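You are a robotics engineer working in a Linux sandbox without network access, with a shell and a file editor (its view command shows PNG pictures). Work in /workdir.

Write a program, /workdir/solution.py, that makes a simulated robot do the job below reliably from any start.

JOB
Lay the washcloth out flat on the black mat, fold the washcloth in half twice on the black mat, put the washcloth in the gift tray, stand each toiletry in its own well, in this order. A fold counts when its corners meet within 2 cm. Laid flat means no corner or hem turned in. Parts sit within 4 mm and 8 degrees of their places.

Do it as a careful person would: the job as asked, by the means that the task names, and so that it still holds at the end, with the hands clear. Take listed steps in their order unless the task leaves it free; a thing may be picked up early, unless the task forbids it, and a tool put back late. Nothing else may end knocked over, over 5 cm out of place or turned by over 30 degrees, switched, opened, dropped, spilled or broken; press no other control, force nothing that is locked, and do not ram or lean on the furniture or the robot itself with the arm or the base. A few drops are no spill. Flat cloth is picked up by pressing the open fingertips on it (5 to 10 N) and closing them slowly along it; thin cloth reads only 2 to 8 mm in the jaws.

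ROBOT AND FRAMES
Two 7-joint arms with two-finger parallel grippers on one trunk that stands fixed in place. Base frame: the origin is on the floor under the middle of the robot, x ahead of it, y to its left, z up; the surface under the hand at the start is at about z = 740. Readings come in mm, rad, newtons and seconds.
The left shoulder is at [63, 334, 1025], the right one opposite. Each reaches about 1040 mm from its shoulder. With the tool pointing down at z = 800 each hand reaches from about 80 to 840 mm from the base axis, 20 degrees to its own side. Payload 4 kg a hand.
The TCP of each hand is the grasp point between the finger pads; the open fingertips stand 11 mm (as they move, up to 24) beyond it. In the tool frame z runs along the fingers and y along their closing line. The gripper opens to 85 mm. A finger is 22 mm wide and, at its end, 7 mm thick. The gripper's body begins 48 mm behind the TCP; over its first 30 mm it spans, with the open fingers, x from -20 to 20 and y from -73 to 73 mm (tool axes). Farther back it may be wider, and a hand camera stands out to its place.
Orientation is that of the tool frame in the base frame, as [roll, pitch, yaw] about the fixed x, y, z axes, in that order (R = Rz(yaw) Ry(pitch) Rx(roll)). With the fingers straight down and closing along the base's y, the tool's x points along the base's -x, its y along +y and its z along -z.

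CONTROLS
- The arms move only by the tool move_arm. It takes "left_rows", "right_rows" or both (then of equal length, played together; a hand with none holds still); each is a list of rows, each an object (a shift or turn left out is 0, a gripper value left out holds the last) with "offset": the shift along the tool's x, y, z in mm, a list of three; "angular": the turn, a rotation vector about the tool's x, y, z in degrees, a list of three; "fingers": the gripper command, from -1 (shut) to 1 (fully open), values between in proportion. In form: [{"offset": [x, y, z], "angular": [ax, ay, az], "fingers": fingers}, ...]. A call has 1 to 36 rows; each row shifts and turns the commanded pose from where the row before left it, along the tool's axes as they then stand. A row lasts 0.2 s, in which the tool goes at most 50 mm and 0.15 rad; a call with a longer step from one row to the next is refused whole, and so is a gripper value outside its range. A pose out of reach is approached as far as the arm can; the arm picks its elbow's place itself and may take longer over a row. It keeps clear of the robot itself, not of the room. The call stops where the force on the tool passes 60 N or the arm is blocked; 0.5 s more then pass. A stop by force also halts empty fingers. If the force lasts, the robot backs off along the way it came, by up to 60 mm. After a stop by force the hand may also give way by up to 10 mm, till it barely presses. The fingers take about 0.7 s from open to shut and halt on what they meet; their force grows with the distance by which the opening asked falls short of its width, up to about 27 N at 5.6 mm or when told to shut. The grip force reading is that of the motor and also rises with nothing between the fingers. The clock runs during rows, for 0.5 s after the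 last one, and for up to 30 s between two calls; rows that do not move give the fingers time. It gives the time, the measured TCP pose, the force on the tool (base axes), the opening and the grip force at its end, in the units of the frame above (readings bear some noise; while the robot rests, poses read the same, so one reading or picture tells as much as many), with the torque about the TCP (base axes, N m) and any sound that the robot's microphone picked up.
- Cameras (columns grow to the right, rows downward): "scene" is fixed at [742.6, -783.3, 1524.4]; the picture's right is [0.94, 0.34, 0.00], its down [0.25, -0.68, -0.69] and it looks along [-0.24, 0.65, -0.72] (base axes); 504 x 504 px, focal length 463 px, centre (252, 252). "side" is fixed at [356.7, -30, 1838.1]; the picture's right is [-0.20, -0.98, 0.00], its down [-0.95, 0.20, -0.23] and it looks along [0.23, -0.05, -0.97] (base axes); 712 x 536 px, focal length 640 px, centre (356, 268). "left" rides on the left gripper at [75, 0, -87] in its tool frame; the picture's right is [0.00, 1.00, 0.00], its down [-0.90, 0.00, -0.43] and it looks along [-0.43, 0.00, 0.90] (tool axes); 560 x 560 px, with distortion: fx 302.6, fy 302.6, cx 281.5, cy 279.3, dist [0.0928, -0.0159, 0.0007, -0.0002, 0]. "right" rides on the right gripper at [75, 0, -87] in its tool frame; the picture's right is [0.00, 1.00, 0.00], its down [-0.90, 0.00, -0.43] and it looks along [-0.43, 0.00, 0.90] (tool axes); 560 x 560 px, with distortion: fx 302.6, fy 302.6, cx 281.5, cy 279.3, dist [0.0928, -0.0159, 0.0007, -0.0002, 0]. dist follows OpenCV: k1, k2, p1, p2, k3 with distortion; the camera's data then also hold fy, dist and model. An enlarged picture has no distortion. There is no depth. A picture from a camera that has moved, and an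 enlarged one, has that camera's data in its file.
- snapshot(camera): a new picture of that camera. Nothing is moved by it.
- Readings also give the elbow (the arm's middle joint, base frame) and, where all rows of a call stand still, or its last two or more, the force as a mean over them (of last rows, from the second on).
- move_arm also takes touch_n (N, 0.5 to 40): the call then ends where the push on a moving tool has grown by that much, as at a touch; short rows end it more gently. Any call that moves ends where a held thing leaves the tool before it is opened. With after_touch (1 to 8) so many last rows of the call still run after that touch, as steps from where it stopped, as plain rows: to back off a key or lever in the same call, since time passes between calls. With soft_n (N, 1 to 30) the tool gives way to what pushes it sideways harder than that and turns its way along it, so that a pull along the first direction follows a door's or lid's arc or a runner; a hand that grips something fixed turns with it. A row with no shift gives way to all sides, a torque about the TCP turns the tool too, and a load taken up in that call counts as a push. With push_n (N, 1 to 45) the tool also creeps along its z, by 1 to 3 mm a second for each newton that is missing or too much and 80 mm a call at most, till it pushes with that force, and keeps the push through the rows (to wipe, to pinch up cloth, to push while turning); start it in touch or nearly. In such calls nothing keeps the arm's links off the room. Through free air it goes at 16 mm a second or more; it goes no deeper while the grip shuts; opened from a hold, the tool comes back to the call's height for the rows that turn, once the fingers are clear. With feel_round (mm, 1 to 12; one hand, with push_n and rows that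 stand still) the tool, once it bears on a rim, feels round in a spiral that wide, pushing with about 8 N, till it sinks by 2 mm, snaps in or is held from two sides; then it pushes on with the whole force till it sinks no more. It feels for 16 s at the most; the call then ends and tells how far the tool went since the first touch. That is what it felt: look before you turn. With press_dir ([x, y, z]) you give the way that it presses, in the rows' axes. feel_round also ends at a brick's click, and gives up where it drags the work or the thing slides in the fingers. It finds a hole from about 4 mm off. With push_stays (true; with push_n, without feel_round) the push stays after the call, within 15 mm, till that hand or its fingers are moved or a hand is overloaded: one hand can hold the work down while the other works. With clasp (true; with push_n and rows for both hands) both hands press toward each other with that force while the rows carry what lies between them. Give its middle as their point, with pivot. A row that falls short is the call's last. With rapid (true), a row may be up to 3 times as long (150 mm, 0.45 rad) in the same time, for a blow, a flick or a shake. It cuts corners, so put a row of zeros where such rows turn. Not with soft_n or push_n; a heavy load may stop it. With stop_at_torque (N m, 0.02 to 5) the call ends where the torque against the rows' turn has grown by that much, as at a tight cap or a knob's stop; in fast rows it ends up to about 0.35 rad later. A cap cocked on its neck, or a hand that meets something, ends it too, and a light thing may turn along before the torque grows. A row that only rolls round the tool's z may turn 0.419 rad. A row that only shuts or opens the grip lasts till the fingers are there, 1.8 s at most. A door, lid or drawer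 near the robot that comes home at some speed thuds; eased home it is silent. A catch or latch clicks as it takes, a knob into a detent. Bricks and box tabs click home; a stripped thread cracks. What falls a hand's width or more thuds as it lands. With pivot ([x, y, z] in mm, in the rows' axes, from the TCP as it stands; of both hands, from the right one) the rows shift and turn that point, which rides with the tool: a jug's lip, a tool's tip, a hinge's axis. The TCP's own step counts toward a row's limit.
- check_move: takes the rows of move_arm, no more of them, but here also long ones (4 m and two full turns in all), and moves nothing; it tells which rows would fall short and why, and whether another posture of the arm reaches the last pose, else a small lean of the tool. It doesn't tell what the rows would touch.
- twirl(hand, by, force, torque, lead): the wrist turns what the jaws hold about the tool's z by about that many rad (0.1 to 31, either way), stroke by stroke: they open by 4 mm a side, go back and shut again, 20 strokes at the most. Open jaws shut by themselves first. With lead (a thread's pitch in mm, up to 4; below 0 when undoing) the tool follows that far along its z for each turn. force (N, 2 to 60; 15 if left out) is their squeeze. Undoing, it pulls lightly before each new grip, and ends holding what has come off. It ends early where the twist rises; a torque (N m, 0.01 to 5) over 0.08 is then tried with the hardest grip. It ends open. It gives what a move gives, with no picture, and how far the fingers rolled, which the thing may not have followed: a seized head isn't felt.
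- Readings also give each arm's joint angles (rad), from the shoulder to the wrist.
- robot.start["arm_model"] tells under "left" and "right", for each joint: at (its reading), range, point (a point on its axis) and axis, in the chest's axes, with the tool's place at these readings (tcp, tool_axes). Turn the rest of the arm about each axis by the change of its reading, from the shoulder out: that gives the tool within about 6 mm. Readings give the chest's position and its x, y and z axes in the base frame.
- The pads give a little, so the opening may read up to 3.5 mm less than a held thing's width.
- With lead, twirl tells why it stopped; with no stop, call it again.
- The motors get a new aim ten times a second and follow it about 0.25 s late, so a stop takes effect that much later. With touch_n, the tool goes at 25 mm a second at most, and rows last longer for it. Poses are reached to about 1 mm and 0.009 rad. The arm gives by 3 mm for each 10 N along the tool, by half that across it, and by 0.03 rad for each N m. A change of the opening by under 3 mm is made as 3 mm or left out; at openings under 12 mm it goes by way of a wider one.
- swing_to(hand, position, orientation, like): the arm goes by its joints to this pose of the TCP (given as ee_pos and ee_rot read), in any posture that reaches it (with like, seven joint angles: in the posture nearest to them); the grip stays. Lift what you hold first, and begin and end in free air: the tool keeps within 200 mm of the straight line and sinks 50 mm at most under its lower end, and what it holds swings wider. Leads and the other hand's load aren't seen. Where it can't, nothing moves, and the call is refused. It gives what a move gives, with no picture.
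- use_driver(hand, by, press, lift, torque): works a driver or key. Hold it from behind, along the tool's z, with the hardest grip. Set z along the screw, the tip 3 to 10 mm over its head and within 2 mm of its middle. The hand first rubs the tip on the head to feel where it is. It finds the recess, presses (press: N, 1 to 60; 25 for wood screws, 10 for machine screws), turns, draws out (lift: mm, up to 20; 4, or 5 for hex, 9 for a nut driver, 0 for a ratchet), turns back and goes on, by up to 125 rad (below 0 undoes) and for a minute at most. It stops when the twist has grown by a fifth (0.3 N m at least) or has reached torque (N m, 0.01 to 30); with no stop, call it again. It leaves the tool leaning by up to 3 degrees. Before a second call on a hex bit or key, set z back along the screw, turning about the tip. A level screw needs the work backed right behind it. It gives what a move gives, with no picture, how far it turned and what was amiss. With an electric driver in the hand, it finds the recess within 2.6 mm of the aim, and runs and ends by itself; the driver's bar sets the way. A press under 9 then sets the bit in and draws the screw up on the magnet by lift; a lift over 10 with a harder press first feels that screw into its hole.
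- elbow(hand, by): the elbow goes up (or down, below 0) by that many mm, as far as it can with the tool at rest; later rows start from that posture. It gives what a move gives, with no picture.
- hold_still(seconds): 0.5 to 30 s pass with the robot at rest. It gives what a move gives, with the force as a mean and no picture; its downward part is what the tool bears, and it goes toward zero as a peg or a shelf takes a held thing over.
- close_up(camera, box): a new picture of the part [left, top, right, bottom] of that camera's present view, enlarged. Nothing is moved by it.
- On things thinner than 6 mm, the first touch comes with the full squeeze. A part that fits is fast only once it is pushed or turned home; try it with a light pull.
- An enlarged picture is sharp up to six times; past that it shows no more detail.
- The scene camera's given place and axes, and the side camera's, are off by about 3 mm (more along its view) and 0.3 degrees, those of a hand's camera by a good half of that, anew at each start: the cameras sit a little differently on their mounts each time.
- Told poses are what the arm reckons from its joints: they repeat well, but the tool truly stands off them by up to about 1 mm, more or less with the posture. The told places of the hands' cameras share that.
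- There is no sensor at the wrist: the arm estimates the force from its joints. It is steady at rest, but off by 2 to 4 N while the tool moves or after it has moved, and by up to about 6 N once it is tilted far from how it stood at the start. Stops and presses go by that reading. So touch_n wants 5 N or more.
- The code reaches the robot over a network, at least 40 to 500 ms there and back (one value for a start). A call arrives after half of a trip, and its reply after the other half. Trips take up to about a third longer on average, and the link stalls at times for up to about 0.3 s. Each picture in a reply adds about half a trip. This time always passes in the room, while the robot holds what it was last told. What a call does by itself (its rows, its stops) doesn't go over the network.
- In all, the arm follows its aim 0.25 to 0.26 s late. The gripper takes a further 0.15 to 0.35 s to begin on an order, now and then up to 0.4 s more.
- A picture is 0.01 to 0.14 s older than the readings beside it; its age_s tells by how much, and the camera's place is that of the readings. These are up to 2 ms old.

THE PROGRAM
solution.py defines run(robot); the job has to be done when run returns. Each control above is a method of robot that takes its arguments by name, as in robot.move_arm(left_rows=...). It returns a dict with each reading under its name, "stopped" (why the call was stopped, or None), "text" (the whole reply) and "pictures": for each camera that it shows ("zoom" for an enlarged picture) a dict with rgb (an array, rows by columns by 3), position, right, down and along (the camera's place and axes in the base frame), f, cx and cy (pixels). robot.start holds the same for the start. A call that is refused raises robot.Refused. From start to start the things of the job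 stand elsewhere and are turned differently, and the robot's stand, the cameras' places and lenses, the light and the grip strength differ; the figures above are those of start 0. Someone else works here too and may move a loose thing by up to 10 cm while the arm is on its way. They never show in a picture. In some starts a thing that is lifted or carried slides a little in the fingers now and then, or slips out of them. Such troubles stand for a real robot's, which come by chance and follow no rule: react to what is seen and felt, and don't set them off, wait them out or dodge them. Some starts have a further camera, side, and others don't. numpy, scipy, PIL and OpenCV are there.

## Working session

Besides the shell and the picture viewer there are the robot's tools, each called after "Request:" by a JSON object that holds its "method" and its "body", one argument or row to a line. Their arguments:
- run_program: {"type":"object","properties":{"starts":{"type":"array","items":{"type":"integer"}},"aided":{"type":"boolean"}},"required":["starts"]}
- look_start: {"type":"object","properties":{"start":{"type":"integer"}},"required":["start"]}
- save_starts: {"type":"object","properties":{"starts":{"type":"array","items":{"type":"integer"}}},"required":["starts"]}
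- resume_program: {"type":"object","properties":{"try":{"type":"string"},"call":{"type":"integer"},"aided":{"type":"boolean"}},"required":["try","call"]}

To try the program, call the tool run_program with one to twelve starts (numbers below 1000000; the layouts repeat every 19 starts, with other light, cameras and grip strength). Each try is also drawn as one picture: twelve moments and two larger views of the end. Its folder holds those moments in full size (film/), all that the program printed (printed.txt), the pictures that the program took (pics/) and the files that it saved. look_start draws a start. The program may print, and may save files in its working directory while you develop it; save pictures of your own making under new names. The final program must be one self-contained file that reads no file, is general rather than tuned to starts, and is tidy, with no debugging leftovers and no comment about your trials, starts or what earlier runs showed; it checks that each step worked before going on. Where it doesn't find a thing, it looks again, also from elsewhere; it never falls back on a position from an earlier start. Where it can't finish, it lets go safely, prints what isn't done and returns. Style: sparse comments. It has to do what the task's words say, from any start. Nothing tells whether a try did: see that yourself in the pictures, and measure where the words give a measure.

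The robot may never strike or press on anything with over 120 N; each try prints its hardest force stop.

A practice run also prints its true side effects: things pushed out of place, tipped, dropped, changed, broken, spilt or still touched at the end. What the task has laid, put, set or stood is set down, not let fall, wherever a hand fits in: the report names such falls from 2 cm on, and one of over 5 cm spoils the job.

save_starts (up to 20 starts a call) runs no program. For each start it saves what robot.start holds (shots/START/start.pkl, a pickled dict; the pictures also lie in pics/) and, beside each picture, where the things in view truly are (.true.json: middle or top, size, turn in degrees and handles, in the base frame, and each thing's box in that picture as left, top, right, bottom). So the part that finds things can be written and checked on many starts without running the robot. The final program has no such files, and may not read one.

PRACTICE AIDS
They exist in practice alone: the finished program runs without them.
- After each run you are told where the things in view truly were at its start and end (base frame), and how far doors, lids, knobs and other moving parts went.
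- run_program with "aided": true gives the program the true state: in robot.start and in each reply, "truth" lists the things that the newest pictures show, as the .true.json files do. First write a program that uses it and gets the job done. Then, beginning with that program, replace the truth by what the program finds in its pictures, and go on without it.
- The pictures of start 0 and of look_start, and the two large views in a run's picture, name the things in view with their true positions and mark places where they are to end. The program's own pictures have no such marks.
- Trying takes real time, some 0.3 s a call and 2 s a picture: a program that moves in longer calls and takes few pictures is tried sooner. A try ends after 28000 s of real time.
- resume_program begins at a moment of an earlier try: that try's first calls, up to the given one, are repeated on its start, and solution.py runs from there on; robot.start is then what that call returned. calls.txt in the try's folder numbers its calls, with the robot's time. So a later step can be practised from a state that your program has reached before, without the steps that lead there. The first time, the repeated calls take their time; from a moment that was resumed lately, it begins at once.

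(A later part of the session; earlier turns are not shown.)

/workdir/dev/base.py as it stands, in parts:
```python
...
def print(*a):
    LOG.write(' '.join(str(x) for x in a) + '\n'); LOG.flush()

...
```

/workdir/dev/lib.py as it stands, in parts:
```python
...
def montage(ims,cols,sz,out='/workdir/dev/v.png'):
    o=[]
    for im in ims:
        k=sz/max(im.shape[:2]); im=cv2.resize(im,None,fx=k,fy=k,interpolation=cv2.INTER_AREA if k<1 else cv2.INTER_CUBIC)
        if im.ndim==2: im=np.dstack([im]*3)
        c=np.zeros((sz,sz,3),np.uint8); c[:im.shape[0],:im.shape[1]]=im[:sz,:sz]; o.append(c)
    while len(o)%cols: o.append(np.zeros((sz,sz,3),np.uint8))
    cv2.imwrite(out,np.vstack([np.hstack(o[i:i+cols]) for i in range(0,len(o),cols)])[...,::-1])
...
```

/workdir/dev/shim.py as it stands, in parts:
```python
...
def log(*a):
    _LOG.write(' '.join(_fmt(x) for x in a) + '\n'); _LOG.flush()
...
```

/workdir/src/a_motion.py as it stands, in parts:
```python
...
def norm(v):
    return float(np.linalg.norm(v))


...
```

Request:
{"method": "run_program", "body": {
  "starts": [20,21,22,23,24,25,26,27,28,29],
  "aided": true
}}

```text
start 20: the program ran to its end; ended at 131 s after 98 calls; force stops 0; side effects: none; picture: runs/016_start20/film.png
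truly, at the start (base frame, mm): washcloth middle [576.0, 190.0, 766.0], its own corners [[586.0, 262.0, 747.0], [526.0, 189.0, 745.0], [583.0, 50.0, 745.0], [648.0, 262.0, 746.0]], 31% lying open; black mat top [601.0, 180.0, 742.0], turned -90.0 degrees; gift tray top [536.0, -140.0, 746.0], turned -90.0 degrees; toner bottle middle [617.0, -302.0, 785.0], turned 92.0 degrees; cream jar middle [513.0, -308.0, 760.0], turned -114.0 degrees; soap carton middle [725.0, -293.0, 765.0], turned 96.0 degrees; serum bottle middle [579.0, -400.0, 778.0], turned -59.0 degrees; balm stick middle [407.0, -239.0, 771.0], turned -130.0 degrees; gift tray middle [576.0, -140.0, 758.0], turned -90.0 degrees; pink colour pan middle [466.0, -470.0, 744.0], turned -96.0 degrees; purple colour pan middle [546.0, -470.0, 744.0], turned -103.0 degrees; brown colour pan middle [466.0, -535.0, 744.0], turned -93.0 degrees; blue colour pan middle [526.0, -535.0, 744.0], turned -103.0 degrees; cream colour pan middle [586.0, -535.0, 744.0], turned -81.0 degrees; gold grid middle [696.0, -455.0, 744.0], turned -87.0 degrees; leaflet middle [947.0, 67.0, 873.0], turned -87.0 degrees
truly, at the end (base frame, mm): washcloth middle [576.0, 190.0, 766.0], its own corners [[586.0, 262.0, 747.0], [526.0, 189.0, 745.0], [583.0, 50.0, 745.0], [648.0, 262.0, 746.0]], 31% lying open; black mat top [601.0, 180.0, 742.0], turned -90.0 degrees; gift tray top [536.0, -140.0, 746.0], turned -90.0 degrees; toner bottle middle [668.0, -60.0, 803.0], turned 92.0 degrees; cream jar middle [668.0, -108.0, 778.0], turned -114.0 degrees; soap carton middle [668.0, -154.0, 783.0], turned 90.0 degrees; serum bottle middle [668.0, -191.0, 796.0], turned -60.0 degrees; balm stick middle [668.0, -225.0, 789.0],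 turned 139.0 degrees; gift tray middle [576.0, -140.0, 758.0], turned -90.0 degrees; gold grid middle [696.0, -455.0, 744.0], turned -87.0 degrees; purple colour pan middle [546.0, -470.0, 744.0], turned -103.0 degrees; pink colour pan middle [466.0, -470.0, 744.0], turned -96.0 degrees; cream colour pan middle [586.0, -535.0, 744.0], turned -81.0 degrees; blue colour pan middle [526.0, -535.0, 744.0], turned -103.0 degrees; brown colour pan middle [466.0, -535.0, 744.0], turned -93.0 degrees; leaflet middle [947.0, 67.0, 873.0], turned -87.0 degrees
truly, parts that move: palette lid turns from 0 (shut) to 112 (open) degrees: 112 at the start, 112 to 112 on the way, 112 at the end

start 21: the program ran to its end; ended at 170 s after 114 calls; force stops 0; side effects: none; picture: runs/016_start21/film.png
truly, at the start (base frame, mm): washcloth middle [500.0, 269.0, 763.0], its own corners [[520.0, 338.0, 749.0], [444.0, 276.0, 745.0], [480.0, 129.0, 745.0], [575.0, 331.0, 746.0]], 33% lying open; black mat top [451.0, 230.0, 742.0], turned -90.0 degrees; gift tray top [386.0, -90.0, 746.0], turned -90.0 degrees; toner bottle middle [297.0, -328.0, 785.0], turned -130.0 degrees; cream jar middle [354.0, -260.0, 760.0], turned 64.0 degrees; soap carton middle [692.0, -146.0, 765.0], turned -69.0 degrees; serum bottle middle [442.0, -349.0, 778.0], turned 68.0 degrees; balm stick middle [410.0, -301.0, 771.0], turned 113.0 degrees; gift tray middle [426.0, -90.0, 758.0], turned -90.0 degrees; gold grid middle [546.0, -405.0, 744.0], turned -87.0 degrees; purple colour pan middle [396.0, -420.0, 744.0], turned -103.0 degrees; pink colour pan middle [316.0, -420.0, 744.0], turned -96.0 degrees; cream colour pan middle [436.0, -485.0, 744.0], turned -81.0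 degrees; blue colour pan middle [376.0, -485.0, 744.0], turned -103.0 degrees; brown colour pan middle [316.0, -485.0, 744.0], turned -93.0 degrees; palette lid middle [581.0, -620.0, 839.0], turned to 112.0 degrees (shut 0.0, open 112.0)
truly, at the end (base frame, mm): washcloth middle [500.0, 269.0, 763.0], its own corners [[520.0, 338.0, 749.0], [444.0, 276.0, 745.0], [480.0, 129.0, 745.0], [575.0, 331.0, 746.0]], 33% lying open; black mat top [451.0, 230.0, 742.0], turned -90.0 degrees; gift tray top [386.0, -90.0, 746.0], turned -90.0 degrees; toner bottle middle [518.0, -10.0, 803.0], turned 140.0 degrees; cream jar middle [354.0, -260.0, 760.0], turned 64.0 degrees; soap carton middle [636.0, -120.0, 752.0], turned 21.0 degrees; serum bottle middle [517.0, -141.0, 796.0], turned 68.0 degrees; balm stick middle [517.0, -175.0, 789.0], turned 98.0 degrees; gift tray middle [426.0, -90.0, 758.0], turned -90.0 degrees; gold grid middle [546.0, -405.0, 744.0], turned -87.0 degrees; purple colour pan middle [396.0, -420.0, 744.0], turned -103.0 degrees; pink colour pan middle [316.0, -420.0, 744.0], turned -96.0 degrees; cream colour pan middle [436.0, -485.0, 744.0], turned -81.0 degrees; blue colour pan middle [376.0, -485.0, 744.0], turned -103.0 degrees; brown colour pan middle [316.0, -485.0, 744.0], turned -93.0 degrees
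truly, parts that move: palette lid turns from 0 (shut) to 112 (open) degrees: 112 at the start, 112 to 112 on the way, 112 at the end

start 22: the program ran to its end; ended at 202 s after 109 calls; force stops 0; side effects: none; picture: runs/016_start22/film.png
truly, at the start (base frame, mm): washcloth middle [501.0, 239.0, 765.0], its own corners [[497.0, 315.0, 748.0], [459.0, 228.0, 746.0], [568.0, 123.0, 745.0], [553.0, 322.0, 746.0]], 28% lying open; black mat top [451.0, 230.0, 742.0], turned -90.0 degrees; gift tray top [386.0, -90.0, 746.0], turned -90.0 degrees; toner bottle middle [650.0, -179.0, 785.0], turned -135.0 degrees; cream jar middle [343.0, -292.0, 760.0], turned -41.0 degrees; soap carton middle [671.0, -268.0, 765.0], turned -175.0 degrees; serum bottle middle [533.0, -269.0, 778.0], turned -79.0 degrees; balm stick middle [411.0, -309.0, 771.0], turned 94.0 degrees; gift tray middle [426.0, -90.0, 758.0], turned -90.0 degrees; gold grid middle [546.0, -405.0, 744.0], turned -87.0 degrees; purple colour pan middle [396.0, -420.0, 744.0], turned -103.0 degrees; leaflet middle [775.0, 94.0, 873.0], turned -98.0 degrees; pink colour pan middle [316.0, -420.0, 744.0], turned -96.0 degrees; cream colour pan middle [436.0, -485.0, 744.0], turned -81.0 degrees; blue colour pan middle [376.0, -485.0, 744.0], turned -103.0 degrees; brown colour pan middle [316.0, -485.0, 744.0], turned -93.0 degrees
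truly, at the end (base frame, mm): washcloth middle [501.0, 239.0, 765.0], its own corners [[497.0, 315.0, 748.0], [459.0, 228.0, 746.0], [568.0, 123.0, 745.0], [553.0, 322.0, 746.0]], 28% lying open; black mat top [451.0, 230.0, 742.0], turned -90.0 degrees; gift tray top [386.0, -90.0, 746.0], turned -90.0 degrees; toner bottle middle [518.0, -10.0, 803.0], turned -29.0 degrees; cream jar middle [518.0, -60.0, 778.0], turned -131.0 degrees; soap carton middle [517.0, -105.0, 783.0], turned 90.0 degrees; serum bottle middle [518.0, -141.0, 796.0], turned -81.0 degrees; balm stick middle [513.0, -227.0, 749.0], turned 0.0 degrees; gift tray middle [426.0, -90.0, 758.0], turned -90.0 degrees
truly, parts that move: palette lid turns from 0 (shut) to 112 (open) degrees: 112 at the start, 112 to 112 on the way, 112 at the end

start 23: the program ran to its end; ended at 131 s after 99 calls; force stops 0; side effects: none; picture: runs/016_start23/film.png
truly, at the start (base frame, mm): washcloth middle [543.0, 120.0, 767.0], its own corners [[548.0, 188.0, 748.0], [500.0, 108.0, 745.0], [576.0, -11.0, 745.0], [590.0, 196.0, 746.0]], 29% lying open; black mat top [601.0, 130.0, 742.0], turned -90.0 degrees; gift tray top [536.0, -190.0, 746.0], turned -90.0 degrees; toner bottle middle [692.0, -367.0, 785.0], turned 46.0 degrees; cream jar middle [582.0, -338.0, 760.0], turned 86.0 degrees; soap carton middle [812.0, -321.0, 765.0], turned 13.0 degrees; serum bottle middle [587.0, -419.0, 778.0], turned 28.0 degrees; balm stick middle [502.0, -416.0, 771.0], turned 26.0 degrees; pink colour pan middle [466.0, -520.0, 744.0], turned -96.0 degrees; purple colour pan middle [546.0, -520.0, 744.0], turned -103.0 degrees; gift tray middle [576.0, -190.0, 758.0], turned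 -90.0 degrees; brown colour pan middle [466.0, -585.0, 744.0], turned -93.0 degrees; blue colour pan middle [526.0, -585.0, 744.0], turned -103.0 degrees; leaflet middle [918.0, -20.0, 873.0], turned -92.0 degrees; cream colour pan middle [586.0, -585.0, 744.0], turned -81.0 degrees
truly, at the end (base frame, mm): washcloth middle [543.0, 120.0, 767.0], its own corners [[548.0, 188.0, 748.0], [500.0, 108.0, 745.0], [576.0, -11.0, 745.0], [590.0, 196.0, 746.0]], 29% lying open; black mat top [601.0, 130.0, 742.0], turned -90.0 degrees; gift tray top [536.0, -191.0, 746.0], turned -90.0 degrees; toner bottle middle [668.0, -111.0, 803.0], turned 45.0 degrees; cream jar middle [667.0, -161.0, 778.0], turned 83.0 degrees; soap carton middle [667.0, -206.0, 783.0], turned -90.0 degrees; serum bottle middle [667.0, -243.0, 796.0], turned 28.0 degrees; balm stick middle [667.0, -277.0, 789.0], turned 26.0 degrees; gift tray middle [576.0, -192.0, 758.0], turned -90.0 degrees; gold grid middle [696.0, -505.0, 744.0], turned -87.0 degrees; purple colour pan middle [546.0, -520.0, 744.0], turned -103.0 degrees; pink colour pan middle [466.0, -520.0, 744.0], turned -96.0 degrees; leaflet middle [918.0, -20.0, 873.0], turned -92.0 degrees; cream colour pan middle [586.0, -585.0, 744.0], turned -81.0 degrees; blue colour pan middle [526.0, -585.0, 744.0], turned -103.0 degrees; brown colour pan middle [466.0, -585.0, 744.0], turned -93.0 degrees
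truly, parts that move: palette lid turns from 0 (shut) to 112 (open) degrees: 112 at the start, 112 to 112 on the way, 112 at the end

start 24: the program ran to its end; ended at 122 s after 105 calls; force stops 0; side effects: none; picture: runs/016_start24/film.png
truly, at the start (base frame, mm): washcloth middle [518.0, 142.0, 765.0], its own corners [[485.0, 211.0, 746.0], [474.0, 114.0, 745.0], [591.0, 26.0, 745.0], [545.0, 230.0, 745.0]], 31% lying open; black mat top [501.0, 130.0, 742.0], turned -90.0 degrees; gift tray top [436.0, -190.0, 746.0], turned -90.0 degrees; toner bottle middle [685.0, -280.0, 785.0], turned -20.0 degrees; cream jar middle [513.0, -350.0, 760.0], turned -135.0 degrees; soap carton middle [614.0, -343.0, 765.0], turned -57.0 degrees; serum bottle middle [420.0, -334.0, 778.0], turned 65.0 degrees; balm stick middle [558.0, -408.0, 771.0], turned 38.0 degrees; gift tray middle [476.0, -190.0, 758.0], turned -90.0 degrees; purple colour pan middle [446.0, -520.0, 744.0], turned -103.0 degrees; gold grid middle [596.0, -505.0, 744.0], turned -87.0 degrees; pink colour pan middle [366.0, -520.0, 744.0], turned -96.0 degrees; cream colour pan middle [486.0, -585.0, 744.0], turned -81.0 degrees; blue colour pan middle [426.0, -585.0, 744.0], turned -103.0 degrees; brown colour pan middle [366.0, -585.0, 744.0], turned -93.0 degrees; palette lid middle [631.0, -720.0, 839.0], turned to 112.0 degrees (shut 0.0, open 112.0)
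truly, at the end (base frame, mm): washcloth middle [518.0, 142.0, 765.0], its own corners [[485.0, 211.0, 746.0], [474.0, 114.0, 745.0], [591.0, 26.0, 745.0], [545.0, 230.0, 745.0]], 31% lying open; black mat top [501.0, 130.0, 742.0], turned -90.0 degrees; gift tray top [436.0, -190.0, 746.0], turned -90.0 degrees; toner bottle middle [567.0, -110.0, 803.0], turned 24.0 degrees; cream jar middle [438.0, -387.0, 760.0], turned -132.0 degrees; soap carton middle [568.0, -204.0, 783.0], turned -90.0 degrees; serum bottle middle [567.0, -242.0, 796.0], turned 65.0 degrees; balm stick middle [567.0, -275.0, 789.0], turned 39.0 degrees; gift tray middle [476.0, -190.0, 758.0], turned -90.0 degrees; gold grid middle [596.0, -505.0, 744.0], turned -87.0 degrees; purple colour pan middle [446.0, -520.0, 744.0], turned -103.0 degrees; pink colour pan middle [366.0, -520.0, 744.0], turned -96.0 degrees; cream colour pan middle [486.0, -585.0, 744.0], turned -81.0 degrees; blue colour pan middle [426.0, -585.0, 744.0], turned -103.0 degrees; brown colour pan middle [366.0, -585.0, 744.0], turned -93.0 degrees; leaflet middle [811.0, 56.0, 873.0], turned -88.0 degrees
truly, parts that move: palette lid turns from 0 (shut) to 112 (open) degrees: 112 at the start, 112 to 112 on the way, 112 at the end

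start 25: the program ran to its end; ended at 187 s after 121 calls; force stops 0; side effects: none; picture: runs/016_start25/film.png
truly, at the start (base frame, mm): washcloth middle [517.0, 175.0, 765.0], its own corners [[487.0, 243.0, 748.0], [474.0, 145.0, 745.0], [593.0, 60.0, 745.0], [543.0, 271.0, 745.0]], 31% lying open; black mat top [551.0, 180.0, 742.0], turned -90.0 degrees; gift tray top [486.0, -140.0, 746.0], turned -90.0 degrees; toner bottle middle [581.0, -292.0, 785.0], turned -157.0 degrees; cream jar middle [390.0, -376.0, 760.0], turned -79.0 degrees; soap carton middle [516.0, -365.0, 765.0], turned 160.0 degrees; serum bottle middle [731.0, -243.0, 778.0], turned 65.0 degrees; balm stick middle [736.0, -365.0, 771.0], turned 5.0 degrees; gift tray middle [526.0, -140.0, 758.0], turned -90.0 degrees; leaflet middle [900.0, 45.0, 873.0], turned -86.0 degrees; pink colour pan middle [416.0, -470.0, 744.0], turned -96.0 degrees; purple colour pan middle [496.0, -470.0, 744.0], turned -103.0 degrees
truly, at the end (base frame, mm): washcloth middle [517.0, 175.0, 765.0], its own corners [[487.0, 243.0, 748.0], [474.0, 145.0, 745.0], [593.0, 60.0, 745.0], [543.0, 271.0, 745.0]], 31% lying open; black mat top [551.0, 180.0, 742.0], turned -90.0 degrees; gift tray top [486.0, -139.0, 746.0], turned -90.0 degrees; toner bottle middle [618.0, -60.0, 803.0], turned -157.0 degrees; cream jar middle [390.0, -376.0, 760.0], turned -79.0 degrees; soap carton middle [618.0, -153.0, 783.0], turned 89.0 degrees; serum bottle middle [618.0, -190.0, 796.0], turned 110.0 degrees; balm stick middle [618.0, -224.0, 789.0], turned 65.0 degrees; gift tray middle [526.0, -139.0, 758.0], turned -90.0 degrees; gold grid middle [646.0, -455.0, 744.0], turned -87.0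 degrees; purple colour pan middle [496.0, -470.0, 744.0], turned -103.0 degrees; pink colour pan middle [416.0, -470.0, 744.0], turned -96.0 degrees; cream colour pan middle [536.0, -535.0, 744.0], turned -81.0 degrees; blue colour pan middle [476.0, -535.0, 744.0], turned -103.0 degrees; leaflet middle [900.0, 45.0, 873.0], turned -86.0 degrees; brown colour pan middle [416.0, -535.0, 744.0], turned -93.0 degrees
truly, parts that move: palette lid turns from 0 (shut) to 112 (open) degrees: 112 at the start, 112 to 112 on the way, 112 at the end

start 26: the program ran to its end; ended at 132 s after 98 calls; force stops 0; side effects: none; picture: runs/016_start26/film.png
truly, at the start (base frame, mm): washcloth middle [492.0, 203.0, 764.0], its own corners [[474.0, 267.0, 748.0], [444.0, 173.0, 745.0], [570.0, 78.0, 745.0], [498.0, 285.0, 745.0]], 32% lying open; black mat top [451.0, 230.0, 742.0], turned -90.0 degrees; gift tray top [386.0, -90.0, 746.0], turned -90.0 degrees; toner bottle middle [282.0, -262.0, 785.0], turned 91.0 degrees; cream jar middle [346.0, -250.0, 760.0], turned -7.0 degrees; soap carton middle [670.0, -317.0, 765.0], turned 141.0 degrees; serum bottle middle [448.0, -238.0, 778.0], turned 36.0 degrees; balm stick middle [493.0, -302.0, 771.0], turned -54.0 degrees; gift tray middle [426.0, -90.0, 758.0], turned -90.0 degrees; gold grid middle [546.0, -405.0, 744.0], turned -87.0 degrees; purple colour pan middle [396.0, -420.0, 744.0], turned -103.0 degrees; leaflet middle [794.0, 164.0, 873.0], turned -86.0 degrees; pink colour pan middle [316.0, -420.0, 744.0], turned -96.0 degrees; cream colour pan middle [436.0, -485.0, 744.0], turned -81.0 degrees; blue colour pan middle [376.0, -485.0, 744.0], turned -103.0 degrees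; brown colour pan middle [316.0, -485.0, 744.0], turned -93.0 degrees
truly, at the end (base frame, mm): washcloth middle [492.0, 203.0, 764.0], its own corners [[474.0, 267.0, 748.0], [444.0, 173.0, 745.0], [570.0, 78.0, 745.0], [498.0, 285.0, 745.0]], 32% lying open; black mat top [451.0, 230.0, 742.0], turned -90.0 degrees; gift tray top [386.0, -90.0, 746.0], turned -90.0 degrees; toner bottle middle [518.0, -11.0, 803.0], turned -14.0 degrees; cream jar middle [518.0, -59.0, 778.0], turned -8.0 degrees; soap carton middle [518.0, -104.0, 783.0], turned -90.0 degrees; serum bottle middle [518.0, -142.0, 796.0], turned 37.0 degrees; balm stick middle [519.0, -175.0, 789.0], turned -53.0 degrees; gift tray middle [426.0, -90.0, 758.0], turned -90.0 degrees; gold grid middle [546.0, -405.0, 744.0], turned -87.0 degrees; purple colour pan middle [396.0, -420.0, 744.0], turned -103.0 degrees; pink colour pan middle [316.0, -420.0, 744.0], turned -96.0 degrees; cream colour pan middle [436.0, -485.0, 744.0], turned -81.0 degrees; blue colour pan middle [376.0, -485.0, 744.0], turned -103.0 degrees; brown colour pan middle [316.0, -485.0, 744.0], turned -93.0 degrees; leaflet middle [794.0, 164.0, 873.0], turned -86.0 degrees
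truly, parts that move: palette lid turns from 0 (shut) to 112 (open) degrees: 112 at the start, 112 to 112 on the way, 112 at the end

start 27: the program ran to its end; ended at 126 s after 102 calls; force stops 0; side effects: none; picture: runs/016_start27/film.png
truly, at the start (base frame, mm): washcloth middle [484.0, 289.0, 764.0], its own corners [[480.0, 367.0, 747.0], [429.0, 282.0, 745.0], [505.0, 152.0, 745.0], [536.0, 363.0, 747.0]], 32% lying open; black mat top [451.0, 230.0, 742.0], turned -90.0 degrees; gift tray top [386.0, -90.0, 746.0], turned -90.0 degrees; toner bottle middle [467.0, -268.0, 785.0], turned 56.0 degrees; cream jar middle [404.0, -242.0, 760.0], turned -92.0 degrees; soap carton middle [532.0, -282.0, 765.0], turned -87.0 degrees; serum bottle middle [326.0, -232.0, 778.0], turned 111.0 degrees; balm stick middle [258.0, -150.0, 771.0], turned -139.0 degrees; gift tray middle [426.0, -90.0, 758.0], turned -90.0 degrees; gold grid middle [546.0, -405.0, 744.0], turned -87.0 degrees; purple colour pan middle [396.0, -420.0, 744.0], turned -103.0 degrees; pink colour pan middle [316.0, -420.0, 744.0], turned -96.0 degrees; cream colour pan middle [436.0, -485.0, 744.0], turned -81.0 degrees; blue colour pan middle [376.0, -485.0, 744.0], turned -103.0 degrees; brown colour pan middle [316.0, -485.0, 744.0], turned -93.0 degrees; leaflet middle [781.0, -19.0, 873.0], turned -81.0 degrees
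truly, at the end (base frame, mm): washcloth middle [484.0, 289.0, 764.0], its own corners [[480.0, 367.0, 747.0], [429.0, 282.0, 745.0], [505.0, 152.0, 745.0], [536.0, 363.0, 747.0]], 32% lying open; black mat top [451.0, 230.0, 742.0], turned -90.0 degrees; gift tray top [386.0, -90.0, 746.0], turned -90.0 degrees; toner bottle middle [518.0, -10.0, 803.0], turned 11.0 degrees; cream jar middle [404.0, -242.0, 760.0], turned -92.0 degrees; soap carton middle [518.0, -104.0, 783.0], turned -90.0 degrees; serum bottle middle [517.0, -141.0, 796.0], turned 110.0 degrees; balm stick middle [517.0, -175.0, 789.0], turned 131.0 degrees; gift tray middle [426.0, -90.0, 758.0], turned -90.0 degrees; gold grid middle [546.0, -405.0, 744.0], turned -87.0 degrees; leaflet middle [781.0, -19.0, 873.0], turned -81.0 degrees; purple colour pan middle [396.0, -420.0, 744.0], turned -103.0 degrees; pink colour pan middle [316.0, -420.0, 744.0], turned -96.0 degrees; cream colour pan middle [436.0, -485.0, 744.0], turned -81.0 degrees; blue colour pan middle [376.0, -485.0, 744.0], turned -103.0 degrees; brown colour pan middle [316.0, -485.0, 744.0], turned -93.0 degrees
truly, parts that move: palette lid turns from 0 (shut) to 112 (open) degrees: 112 at the start, 112 to 112 on the way, 112 at the end

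start 28: the program ran to its end; ended at 119 s after 96 calls; force stops 0; side effects: none; picture: runs/016_start28/film.png
truly, at the start (base frame, mm): washcloth middle [415.0, 148.0, 765.0], its own corners [[424.0, 221.0, 747.0], [366.0, 146.0, 745.0], [422.0, 9.0, 745.0], [471.0, 216.0, 746.0]], 30% lying open; black mat top [401.0, 130.0, 742.0], turned -90.0 degrees; gift tray top [336.0, -190.0, 746.0], turned -90.0 degrees; toner bottle middle [516.0, -361.0, 785.0], turned 14.0 degrees; cream jar middle [597.0, -346.0, 760.0], turned 91.0 degrees; soap carton middle [428.0, -331.0, 765.0], turned 112.0 degrees; serum bottle middle [291.0, -330.0, 778.0], turned 180.0 degrees; balm stick middle [205.0, -227.0, 771.0], turned -97.0 degrees; gold grid middle [496.0, -505.0, 744.0], turned -87.0 degrees; gift tray middle [376.0, -190.0, 758.0], turned -90.0 degrees; leaflet middle [739.0, -102.0, 873.0], turned -88.0 degrees; purple colour pan middle [346.0, -520.0, 744.0], turned -103.0 degrees; cream colour pan middle [386.0, -585.0, 744.0], turned -81.0 degrees; blue colour pan middle [326.0, -585.0, 744.0], turned -103.0 degrees; pink colour pan middle [266.0, -520.0, 744.0], turned -96.0 degrees
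truly, at the end (base frame, mm): washcloth middle [415.0, 148.0, 765.0], its own corners [[424.0, 221.0, 747.0], [366.0, 146.0, 745.0], [422.0, 9.0, 745.0], [471.0, 216.0, 746.0]], 30% lying open; black mat top [401.0, 130.0, 742.0], turned -90.0 degrees; gift tray top [335.0, -190.0, 746.0], turned -90.0 degrees; toner bottle middle [466.0, -111.0, 803.0], turned 14.0 degrees; cream jar middle [466.0, -159.0, 778.0], turned 151.0 degrees; soap carton middle [466.0, -204.0, 783.0], turned 88.0 degrees; serum bottle middle [467.0, -242.0, 796.0], turned -180.0 degrees; balm stick middle [466.0, -275.0, 789.0], turned 157.0 degrees; gift tray middle [375.0, -190.0, 758.0], turned -90.0 degrees; gold grid middle [496.0, -505.0, 744.0], turned -87.0 degrees; purple colour pan middle [346.0, -520.0, 744.0], turned -103.0 degrees; leaflet middle [739.0, -102.0, 873.0], turned -88.0 degrees; pink colour pan middle [266.0, -520.0, 744.0], turned -96.0 degrees; cream colour pan middle [386.0, -585.0, 744.0], turned -81.0 degrees; blue colour pan middle [326.0, -585.0, 744.0], turned -103.0 degrees
truly, parts that move: palette lid turns from 0 (shut) to 112 (open) degrees: 112 at the start, 112 to 112 on the way, 112 at the end

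start 29: the program ran to its end; ended at 125 s after 98 calls; force stops 0; side effects: none; picture: runs/016_start29/film.png
truly, at the start (base frame, mm): washcloth middle [476.0, 184.0, 764.0], its own corners [[496.0, 254.0, 747.0], [422.0, 189.0, 745.0], [458.0, 44.0, 745.0], [544.0, 244.0, 745.0]], 32% lying open; black mat top [451.0, 180.0, 742.0], turned -90.0 degrees; gift tray top [386.0, -140.0, 746.0], turned -90.0 degrees; toner bottle middle [620.0, -207.0, 785.0], turned -123.0 degrees; cream jar middle [518.0, -318.0, 760.0], turned -49.0 degrees; soap carton middle [367.0, -320.0, 765.0], turned -112.0 degrees; serum bottle middle [439.0, -338.0, 778.0], turned 18.0 degrees; balm stick middle [411.0, -405.0, 771.0], turned 147.0 degrees; leaflet middle [769.0, 59.0, 873.0], turned -102.0 degrees; gift tray middle [426.0, -140.0, 758.0], turned -90.0 degrees; gold grid middle [546.0, -455.0, 744.0], turned -87.0 degrees; purple colour pan middle [396.0, -470.0, 744.0], turned -103.0 degrees; pink colour pan middle [316.0, -470.0, 744.0], turned -96.0 degrees; cream colour pan middle [436.0, -535.0, 744.0], turned -81.0 degrees; blue colour pan middle [376.0, -535.0, 744.0], turned -103.0 degrees; brown colour pan middle [316.0, -535.0, 744.0], turned -93.0 degrees
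truly, at the end (base frame, mm): washcloth middle [476.0, 184.0, 764.0], its own corners [[496.0, 254.0, 747.0], [422.0, 189.0, 745.0], [458.0, 44.0, 745.0], [544.0, 244.0, 745.0]], 32% lying open; black mat top [451.0, 180.0, 742.0], turned -90.0 degrees; gift tray top [386.0, -140.0, 746.0], turned -90.0 degrees; toner bottle middle [517.0, -60.0, 803.0], turned -78.0 degrees; cream jar middle [517.0, -109.0, 778.0], turned -19.0 degrees; soap carton middle [517.0, -153.0, 783.0], turned -90.0 degrees; serum bottle middle [517.0, -191.0, 796.0], turned 18.0 degrees; balm stick middle [517.0, -225.0, 789.0], turned 147.0 degrees; gift tray middle [426.0, -140.0, 758.0], turned -90.0 degrees; gold grid middle [546.0, -455.0, 744.0], turned -87.0 degrees; purple colour pan middle [396.0, -470.0, 744.0], turned -103.0 degrees; pink colour pan middle [316.0, -470.0, 744.0], turned -96.0 degrees; cream colour pan middle [436.0, -535.0, 744.0], turned -81.0 degrees; blue colour pan middle [376.0, -535.0, 744.0], turned -103.0 degrees; leaflet middle [769.0, 59.0, 873.0], turned -102.0 degrees; brown colour pan middle [316.0, -535.0, 744.0], turned -93.0 degrees
truly, parts that move: palette lid turns from 0 (shut) to 112 (open) degrees: 112 at the start, 112 to 112 on the way, 112 at the end
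```

```bash
cd /workdir; cat > dev/ev.py <<'EOF'
import sys,pickle,glob,numpy as np
np.set_printoptions(precision=1,suppress=True,linewidth=200)
def load(d):
    o=[]
    with open(d+'/d.pkl','rb') as f:
        while 1:
            try: o.append(pickle.load(f))
            except Exception: return o
if __name__=='__main__':
    A=[]
    for d in sorted(glob.glob('/workdir/runs/%s_start*'%sys.argv[1])):
        M=[m for m in load(d) if m['kind']=='miss' and m['hand']=='right']
        for a,b in zip(M,M[1:]):
            ea,eb=(m['pose'][0]-m['goal'][0] for m in (a,b))
            if not a['stopped'] and not b['stopped'] and max(abs(ea).max(),abs(eb).max())<4: A.append((ea,eb))
    A=np.array(A); print(len(A),str(A.std(0).round(2).tolist()),[round(np.corrcoef(A[:,0,k],A[:,1,k])[0,1],2) for k in range(3)])
EOF
python3 dev/ev.py 016; for s in 20 21 22 23 24 25 26 27 28 29; do echo "== $s"; grep -E "TROUBLE|NO TRAY|CAL F|SURVEY|>>" runs/016_start$s/log.txt | grep -v "changed by as much" | sed 's/\[[^]]*\], //g' | cut -c1-170; done; echo; grep -E "soap \[|soap carton" runs/016_start21/log.txt | cut -c1-200 | tail -8;  grep -E "balm \[" runs/016_start22/log.txt | cut -c1-200 | tail -4
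```

```text
409 [[0.57, 0.65, 0.64], [0.57, 0.67, 0.65]] [np.float64(-0.2), np.float64(-0.41), np.float64(-0.35)]
== 20
SURVEY 3 ((tone, 0.41), (soap, 0.90), (seru, 0.63), (balm, 0.34), (crea, 0.59))
== 21
SURVEY 3 ((tone, 0.63), (soap, 0.88), (seru, 0.61), (balm, 0.22), (crea, 0.62))
TROUBLE the cream jar is no longer where it was seen
SURVEY 3 ((soap, 0.90), (seru, 0.67), (balm, 0.24), (crea, 0.62))
TROUBLE the cream jar is no longer where it was seen
SURVEY 3 ((soap, 0.90), (seru, 0.66), (balm, 0.24), (crea, 0.63))
   >> stopped in row 14 (right hand): the held thing left the tool
TROUBLE the soap carton slipped out of the fingers
SURVEY 4 ((seru, 0.67), (balm, 0.24), (crea, 0.62), (soap, 0.61))
TROUBLE the soap carton is no longer where it was seen
SURVEY 4 ((seru, 0.66), (balm, 0.23), (crea, 0.62), (soap, 0.63))
== 22
SURVEY 3 ((tone, 0.71), (soap, 0.92), (seru, 0.40), (balm, 0.22), (crea, 0.64))
   >> stopped in row 4 (right hand): the held thing left the tool
TROUBLE the balm stick slipped out of the fingers
SURVEY 8 ()
== 23
SURVEY 3 ((tone, 0.56), (soap, 0.87), (seru, 0.60), (balm, 0.27), (crea, 0.91))
   >> right hand out of reach, approached as far as the arm can: row 1 (row 1: joint 1 at its end (1 is at the shoulder); short by 6.0 mm and 0.017 rad)
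   >> right hand out of reach, approached as far as the arm can: row 1 (row 1: joint 1 at its end (1 is at the shoulder); short by 7.0 mm and 0.0 rad)
   >> right hand out of reach, approached as far as the arm can: row 1 (row 1: joint 1 at its end (1 is at the shoulder); short by 19.0 mm and 0.0 rad)
== 24
SURVEY 3 ((tone, 0.71), (soap, 0.85), (seru, 0.23), (balm, 0.19), (crea, 0.93))
TROUBLE the cream jar is no longer where it was seen
SURVEY 3 ((soap, 0.85), (seru, 0.23), (balm, 0.21), (crea, 0.61))
TROUBLE the cream jar is no longer where it was seen
SURVEY 3 ((soap, 0.84), (seru, 0.23), (balm, 0.20), (crea, 0.62))
== 25
SURVEY 2 ((tone, 0.55), (crea, 0.85), (soap, 0.84), (seru, 0.75), (balm, 0.46))
TROUBLE the cream jar is no longer where it was seen
SURVEY 2 ((crea, 0.86), (soap, 0.86), (seru, 0.75), (balm, 0.45))
TROUBLE the cream jar is no longer where it was seen
SURVEY 2 ((crea, 0.84), (soap, 0.85), (seru, 0.76), (balm, 0.44))
   >> stopped in row 6 (right hand): the held thing left the tool
TROUBLE the soap carton slipped out of the fingers
SURVEY 2 ((crea, 0.85), (soap, 0.82), (seru, 0.73), (balm, 0.43))
== 26
SURVEY 3 ((tone, 0.41), (soap, 0.90), (seru, 0.47), (balm, 0.33), (crea, 0.63))
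== 27
SURVEY 3 ((tone, 0.45), (soap, 0.88), (seru, 0.28), (balm, 0.44), (crea, 0.64))
TROUBLE the cream jar is no longer where it was seen
SURVEY 4 ((soap, 0.87), (seru, 0.31), (balm, 0.44), (crea, 0.61))
TROUBLE the cream jar is no longer where it was seen
SURVEY 3 ((soap, 0.88), (seru, 0.32), (balm, 0.43), (crea, 0.60))
== 28
SURVEY 2 ((tone, 0.62), (crea, 0.89), (soap, 0.77), (seru, 0.19), (balm, 0.45))
== 29
SURVEY 3 ((tone, 0.70), (soap, 0.78), (seru, 0.50), (balm, 0.22), (crea, 0.84))

SPOT soap carton [692.8, -144.7, 740.0] 0.92
SPOT soap carton [692.3, -144.7, 740.0] 0.99
SPOT soap carton [692.5, -144.9, 740.0] 1.00
#60 move_ t=90.0 r=143 | R [691.9,-143.8,838.5] F[-0.9,0.6,-2.1] w48.0 g33 | soap [692,-146,821,0] in[-2.1,-0.7,17.5]
#61 move_ t=93.5 r=149 | R [600.0,-122.5,838.4] F[-0.2,-0.9,-1.8] w11.5 g2 | soap [636,-120,752,90]
TROUBLE the soap carton slipped out of the fingers
SPOT soap carton [634.1, -121.9, 740.0] 0.43
TROUBLE the soap carton is no longer where it was seen
#1 move_ t=3.1 r=3 | L [477.6,222.2,1205.6] F[0.6,-0.9,0.5] w85.3 g0 | R [469.7,-220.0,969.6] F[0.7,-0.5,0.5] w85.3 g0 | C 497,315,748 459,228,746 568,123,745 553,322,746 o0.28 top802 | tone [650,-179
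#90 move_ t=169.2 r=253 | R [411.3,-309.7,900.1] F[1.7,0.3,-1.1] w18.0 g41 | balm [411,-310,885,0] in[0.2,0.3,15.1]
#91 move_ t=171.0 r=256 | R [518.9,-174.6,899.5] F[-0.5,-0.2,-0.4] w0.0 g28 | balm [507,-227,749,90]
#92 move_ t=173.1 r=258 | R [518.5,-174.7,899.3] F[0.5,-0.7,-0.2] w69.9 g0 | balm [513,-227,749,90]
```

```bash
cd /workdir && cat > dev/inhand.py <<'EOF'
import sys,re,glob,numpy as np
for d in sorted(glob.glob('/workdir/runs/%s_start*'%sys.argv[1])):
    last={}
    for l in open(d+'/log.txt'):
        w=re.search(r'R \[[^|]* w([\d.]+) g(\d+)',l)
        if w and int(w[2])<10: last={}; continue
        for n,c,r in re.findall(r'\| (\w+) (\[[^\]]*\]) in(\[[^\]]*\])',l):
            r=np.array(eval(r)); t=eval(c)[3]
            if n in last and (abs(r-last[n]).max()>1.8 or t>2): print(d[-8:],l.split()[0],n,last[n],r,'tilt',t)
            last[n]=r
EOF
python3 dev/inhand.py 016; grep -h DEPTH runs/016_*/log.txt | awk '{print $4}' | tr -d ']' | sort -n | tr '\n' ' '; echo; grep -B4 -A1 "joint 1" runs/016_start23/log.txt | cut -c1-170 | head -24
cat >> dev/ev.py <<'EOF'
def views(d):
    from lib import pic
    fs=[f for f in sorted(glob.glob(d+'/pics/*.png'),key=lambda f:int(f.split('/')[-1].split('_')[0])) if '/000_' not in f]
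    import json
    V=[m for m in load(d) if m['kind']=='view']; out=[]; k=0
    for m in V:
        while k<len(fs) and np.linalg.norm(np.array(json.load(open(fs[k][:-4]+'.json'))['position'])-m['origin'])>12: k+=1
        if k<len(fs): m['file']=fs[k]; k+=1; out.append(m)
    return out
EOF
python3 - <<'EOF'
import sys; sys.path.insert(0,'/workdir/dev')
from ev import *; from lib import *
ims=[]
for s in (21,24,25,27):
    d=f'/workdir/runs/016_start{s}'; V=views(d); L=open(d+'/log.txt').read().split('\n')
    i=[k for k,l in enumerate(L) if 'TROUBLE the cream' in l][0]; n=int(L[i-2].split()[0][1:]); j=[k for k,l in enumerate(L) if l.startswith('CAL')][0]; n0=int([l for l in L[j:] if 'snaps' in l][0].split()[0][1:])
    ims+=[pic(m['file'])['rgb'] for m in V if m['n'] in (n0,n)]
montage(ims[::2]+ims[1::2],4,430)
EOF
```

```text
_start21 #27 tone [-0.1  0.7 23.9] [ 2.1  0.3 23.2] tilt 1
_start22 #75 seru [ 1.3  0.8 16.3] [ 1.1  0.2 18.9] tilt 0
_start22 #77 seru [ 1.1  0.2 17.9] [ 0.5  0.6 21.6] tilt 1
_start23 #44 crea [-0.3 -0.3 23.3] [-0.3 -0.6 25.3] tilt 0
_start28 #72 seru [-0.3 -0.  15.6] [ 0.7 -0.1 15.4] tilt 8
_start28 #88 balm [-0.1  0.1 14. ] [-0.1 -0.6 14.7] tilt 7
-1.2 -0.7 -0.6 -0.3 -0.3 -0.3 -0.2 -0.2 -0.1 -0.1 -0.1 -0.1 -0.1 -0.1 -0.1 -0.1 -0.1 -0.0 -0.0 -0.0 -0.0 0.0 0.0 0.0 0.0 0.1 0.1 0.1 0.1 0.1 0.1 0.1 0.1 0.1 0.1 0.2 0.2 0.2 0.2 0.3 0.3 0.4 1.9 5.2 
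#27 move_ t=45.2 r=69 | R [668.1,-112.4,862.9] F[-1.3,-1.1,0.5] w31.7 g43 | tone [668,-113,840,1] in[0.6,0.3,22.9]
#28 snaps
TRAY [575.5, -190.2] 0.00 210 0.97 1.00 0.17
#29 move_ t=46.2 r=72
   >> right hand out of reach, approached as far as the arm can: row 1 (row 1: joint 1 at its end (1 is at the shoulder); short by 6.0 mm and 0.017 rad)
#30 close
--
   >> stopped in row 2 (right hand): the force on the tool changed by as much as was asked
DEPTH [-0.1, -0.4, -0.2]
#32 move_ t=50.4 r=79 | R [667.2,-110.7,825.8] F[-0.4,-0.5,1.9] w45.2 g0
#33 move_ t=51.2 r=80 | R [667.7,-112.2,853.0] F[-0.3,-1.0,0.4] w45.2 g0
   >> right hand out of reach, approached as far as the arm can: row 1 (row 1: joint 1 at its end (1 is at the shoulder); short by 7.0 mm and 0.0 rad)
#34 snaps
TRAY [575.4, -191.6] -0.33 194 1.00 1.00 0.11
#35 move_ t=52.4 r=84 | R [668.4,-113.1,862.2] F[-0.4,0.6,2.1] w45.2 g0
   >> right hand out of reach, approached as far as the arm can: row 1 (row 1: joint 1 at its end (1 is at the shoulder); short by 19.0 mm and 0.0 rad)
#36 move_ t=55.0 r=87 | R [580.1,-336.3,908.9] F[0.4,-1.0,0.9] w58.3 g0
```

View /workdir/dev/v.png

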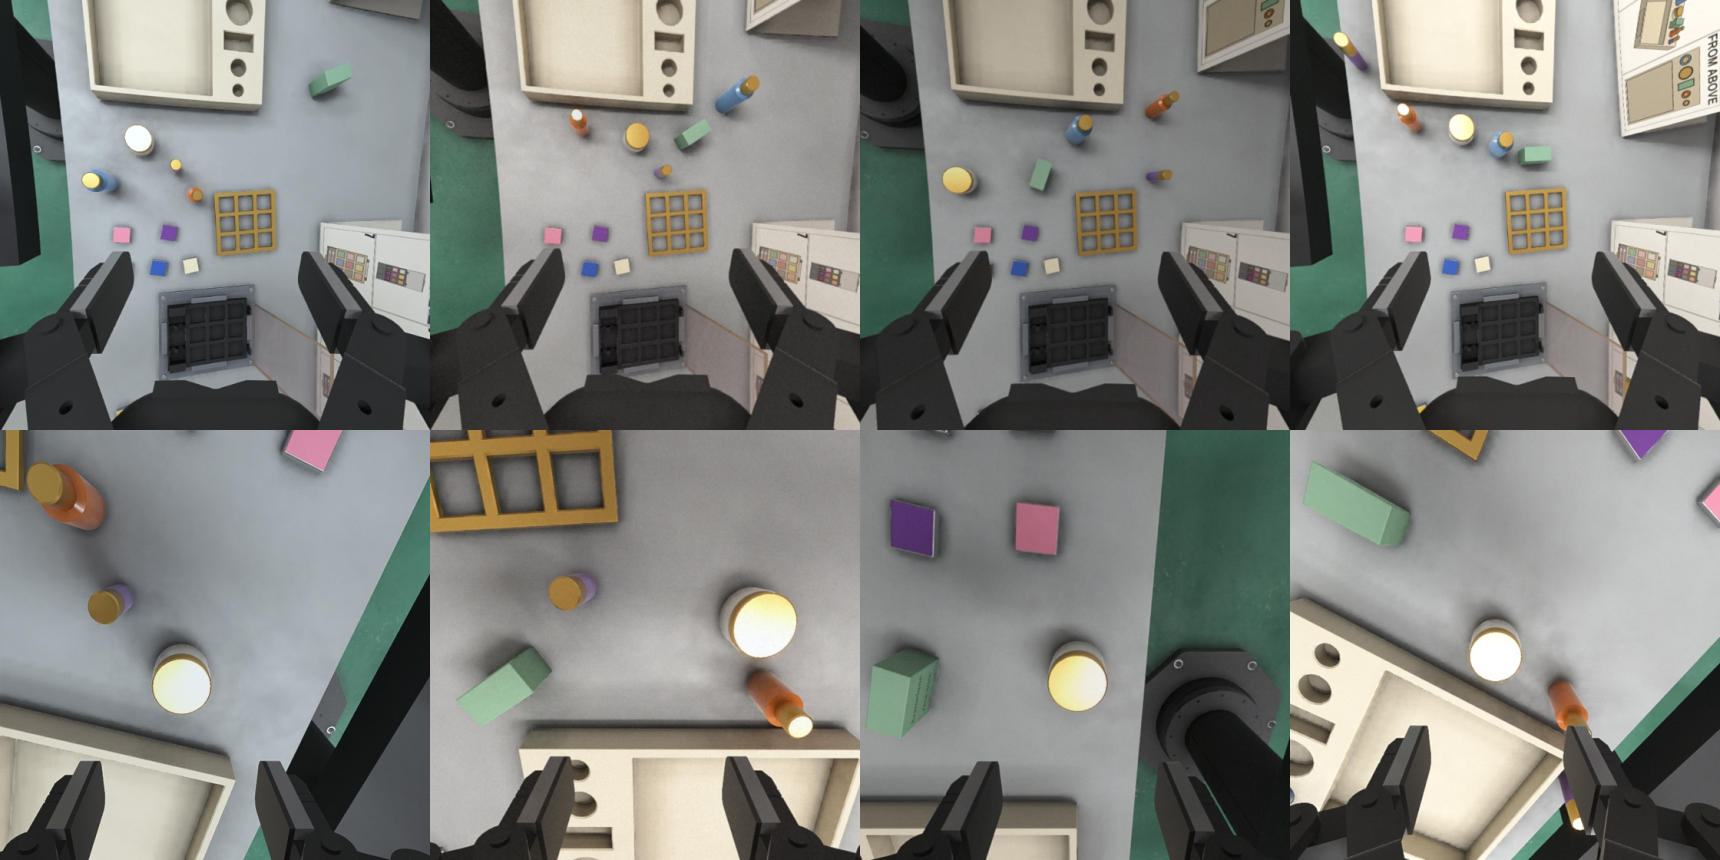

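```bash
cd /workdir && python3 - <<'EOF'
import pickle,numpy as np
for s in (0,4,7,12):
    d=pickle.load(open(f'shots/{s}/start.pkl','rb'))
    print(s,d['right_joint angles'],d['right_ee_pos'],d['left_joint angles'])
m=d['arm_model']
for h in ('left','right'):
    a=m[h]; a=a['joints'] if isinstance(a,dict) and 'joints' in a else a
    print([j['range'] for j in a if isinstance(j,dict) and 'range' in j])
EOF
head -c 1500 runs/016_start23/printed.txt; ls runs/016_start23; sed -n 1,40p runs/016_start23/log.txt | grep -v -E "snaps|close|TRAY|SPOT" | sed 's/ | C .*//; s/ F\[[^]]*\]//g' | cut -c1-150; grep -B8 -A3 -E "DEPTH.*(5\.2|1\.9)\]" runs/016_*/log.txt | sed 's/runs.016_start//; s/.log.txt//' | cut -c1-170
```

```text
0 [0.41, 0.494, 1.018, 1.492, -0.422, 1.389, -2.51] [504.0, -433.1, 1024.2] [0.688, 0.321, -0.108, 1.464, 0.035, 1.358, 2.344]
4 [0.621, 0.67, 1.278, 1.525, -0.646, 1.426, -2.452] [525.7, -376.1, 992.2] [0.166, 0.616, -0.522, 1.257, 0.298, 1.346, 2.466]
7 [-0.41, 0.576, -0.939, 1.424, 0.464, 1.375, 2.601] [524.4, -262.6, 1012.2] [0.141, 0.393, -0.565, 1.424, 0.209, 1.384, 2.431]
12 [-0.763, 0.543, -1.421, 1.473, 0.538, 1.576, 2.51] [457.2, -294.4, 1084.1] [-0.012, 0.311, -0.632, 1.459, 0.183, 1.431, 2.519]
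[]
[]
calls.txt
d.pkl
film
film.png
log.txt
pics
printed.txt
solution.py
#1 move_ t=2.9 r=2 | L [476.6,222.3,1205.0] w85.1 g0 | R [469.4,-220.6,969.6] w85.1 g0
MAT ([603.3, 130.7, 742.0], [357.7, 378.5], 0.04)
#3 move_ t=5.9 r=8 | L [470.3,431.0,971.7] w85.1 g0
#4 move_ t=8.1 r=10 | R [587.5,-296.2,1098.5] w85.1 g0
#6 move_ t=13.5 r=17 | R [669.2,-192.4,926.6] w85.1 g0
#8 move_ t=16.6 r=22 | R [668.0,-186.5,901.2] w85.1 g0
#10 move_ t=19.7 r=27 | R [666.6,-187.7,885.2] w85.1 g0
MOUNT [0.48, -0.76, -3.46, -0.06, 0.07, -0.06] [576.6, -188.3, 0.0] 0.23
CAL True
#12 move_ t=20.9 r=31 | R [666.6,-188.4,910.4] w85.1 g0
#13 move_ t=23.9 r=34 | R [568.9,-482.0,1075.3] w85.1 g0
#15 move_ t=25.4 r=37 | R [651.9,-471.9,1075.2] w85.1 g0
#17 move_ t=28.4 r=42 | R [634.9,-378.0,1087.0] w85.1 g0
SURVEY 3 ((tone, [691.9, -366.7], 0.56), (soap, [810.9, -321.2], 0.87), (seru, [586.6, -418.9], 0.60), (balm, [501.3, -416.0], 0.27), (crea, [580.9, -
#19 move_ t=34.7 r=50 | R [691.7,-365.6,925.3] w48.4 g0
#21 move_ t=36.0 r=53 | R [692.4,-366.7,863.6] w48.4 g0
#23 move_ t=39.0 r=58 | R [692.2,-366.8,807.5] w48.4 g0
#25 move_ t=40.9 r=62 | R [692.3,-366.7,808.0] w31.7 g44
#26 move_ t=42.5 r=65 | R [691.8,-366.4,864.9] w31.7 g44 | tone [692,-367,842,0] in[0.6,-0.2,22.9]
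#27 move_ t=45.2 r=69 | R [668.1,-112.4,862.9] w31.7 g43 | tone [668,-113,840,1] in[0.6,0.3,22.9]
22-#75 move_ t=145.9 r=219 | R [518.2,-140.8,881.9] F[1.8,0.8,-0.1] w24.9 g40 | seru [518,-142,863,0] in[1.1,0.2,18.9]
22-#76 snaps | seru [518,-142,864,0] in[1.1,0.2,17.9]
22-TRAY [426.3, -89.8] -0.03 138 0.99 1.00 0.16
22-#77 move_ t=148.0 r=224 | R [517.5,-141.5,845.6] F[1.4,-0.3,0.8] w24.9 g40 | seru [517,-142,824,1] in[0.5,0.6,21.6]
22-#78 close
22-TRAY [426.2, -90.0] -0.06 86 0.99 1.00 0.12
22-#79 move_ t=151.4 r=230 | R [518.3,-141.0,817.6] F[1.3,-0.3,1.8] w24.9 g40 | crea [518,-60,778,0] | seru [518,-142,796,0] in[1.0,0.2,21.6]
22-   >> stopped in row 2 (right hand): the force on the tool changed by as much as was asked
22:DEPTH [0.2, 0.3, 5.2]
22-#80 move_ t=153.0 r=232 | R [518.3,-141.0,817.6] F[1.6,-0.5,1.1] w39.7 g0 | seru [518,-141,796,0] in[-0.0,0.2,21.6]
22-#81 move_ t=155.0 r=234 | R [517.8,-141.0,929.8] F[1.0,-0.3,0.3] w39.7 g0
22-#82 snaps
--
23-#44 move_ t=65.2 r=103 | R [667.2,-161.3,910.3] F[-0.8,0.4,0.7] w41.6 g43 | crea [668,-161,885,0] in[-0.3,-0.6,25.3]
23-#45 snaps | crea [667,-161,886,0] in[-0.3,0.4,24.3]
23-TRAY [575.2, -191.4] -0.27 281 1.00 0.98 0.18
23-#46 move_ t=66.8 r=108 | R [667.1,-161.8,833.4] F[0.6,0.4,1.9] w41.6 g44 | crea [667,-161,808,0] in[-0.6,0.1,25.4]
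23-#47 close
23-TRAY [574.9, -191.7] -0.25 120 0.98 1.00 0.16
23-#48 move_ t=69.4 r=113 | R [666.7,-160.9,803.0] F[-1.2,-1.2,1.5] w41.6 g43 | tone [668,-111,803,0] in[-49.9,-1.3,-0.0] | crea [667,-161,778,0] in[0.1,-0.3,25.0]
23-   >> stopped in row 2 (right hand): the force on the tool changed by as much as was asked
23:DEPTH [-0.1, 0.4, 1.9]
23-#49 move_ t=70.6 r=115 | R [666.7,-160.9,802.9] F[-0.8,-1.3,0.8] w56.3 g0
23-#50 move_ t=72.1 r=117 | R [666.6,-161.0,930.1] F[-0.9,-0.6,0.5] w56.3 g0
23-#51 snaps
```

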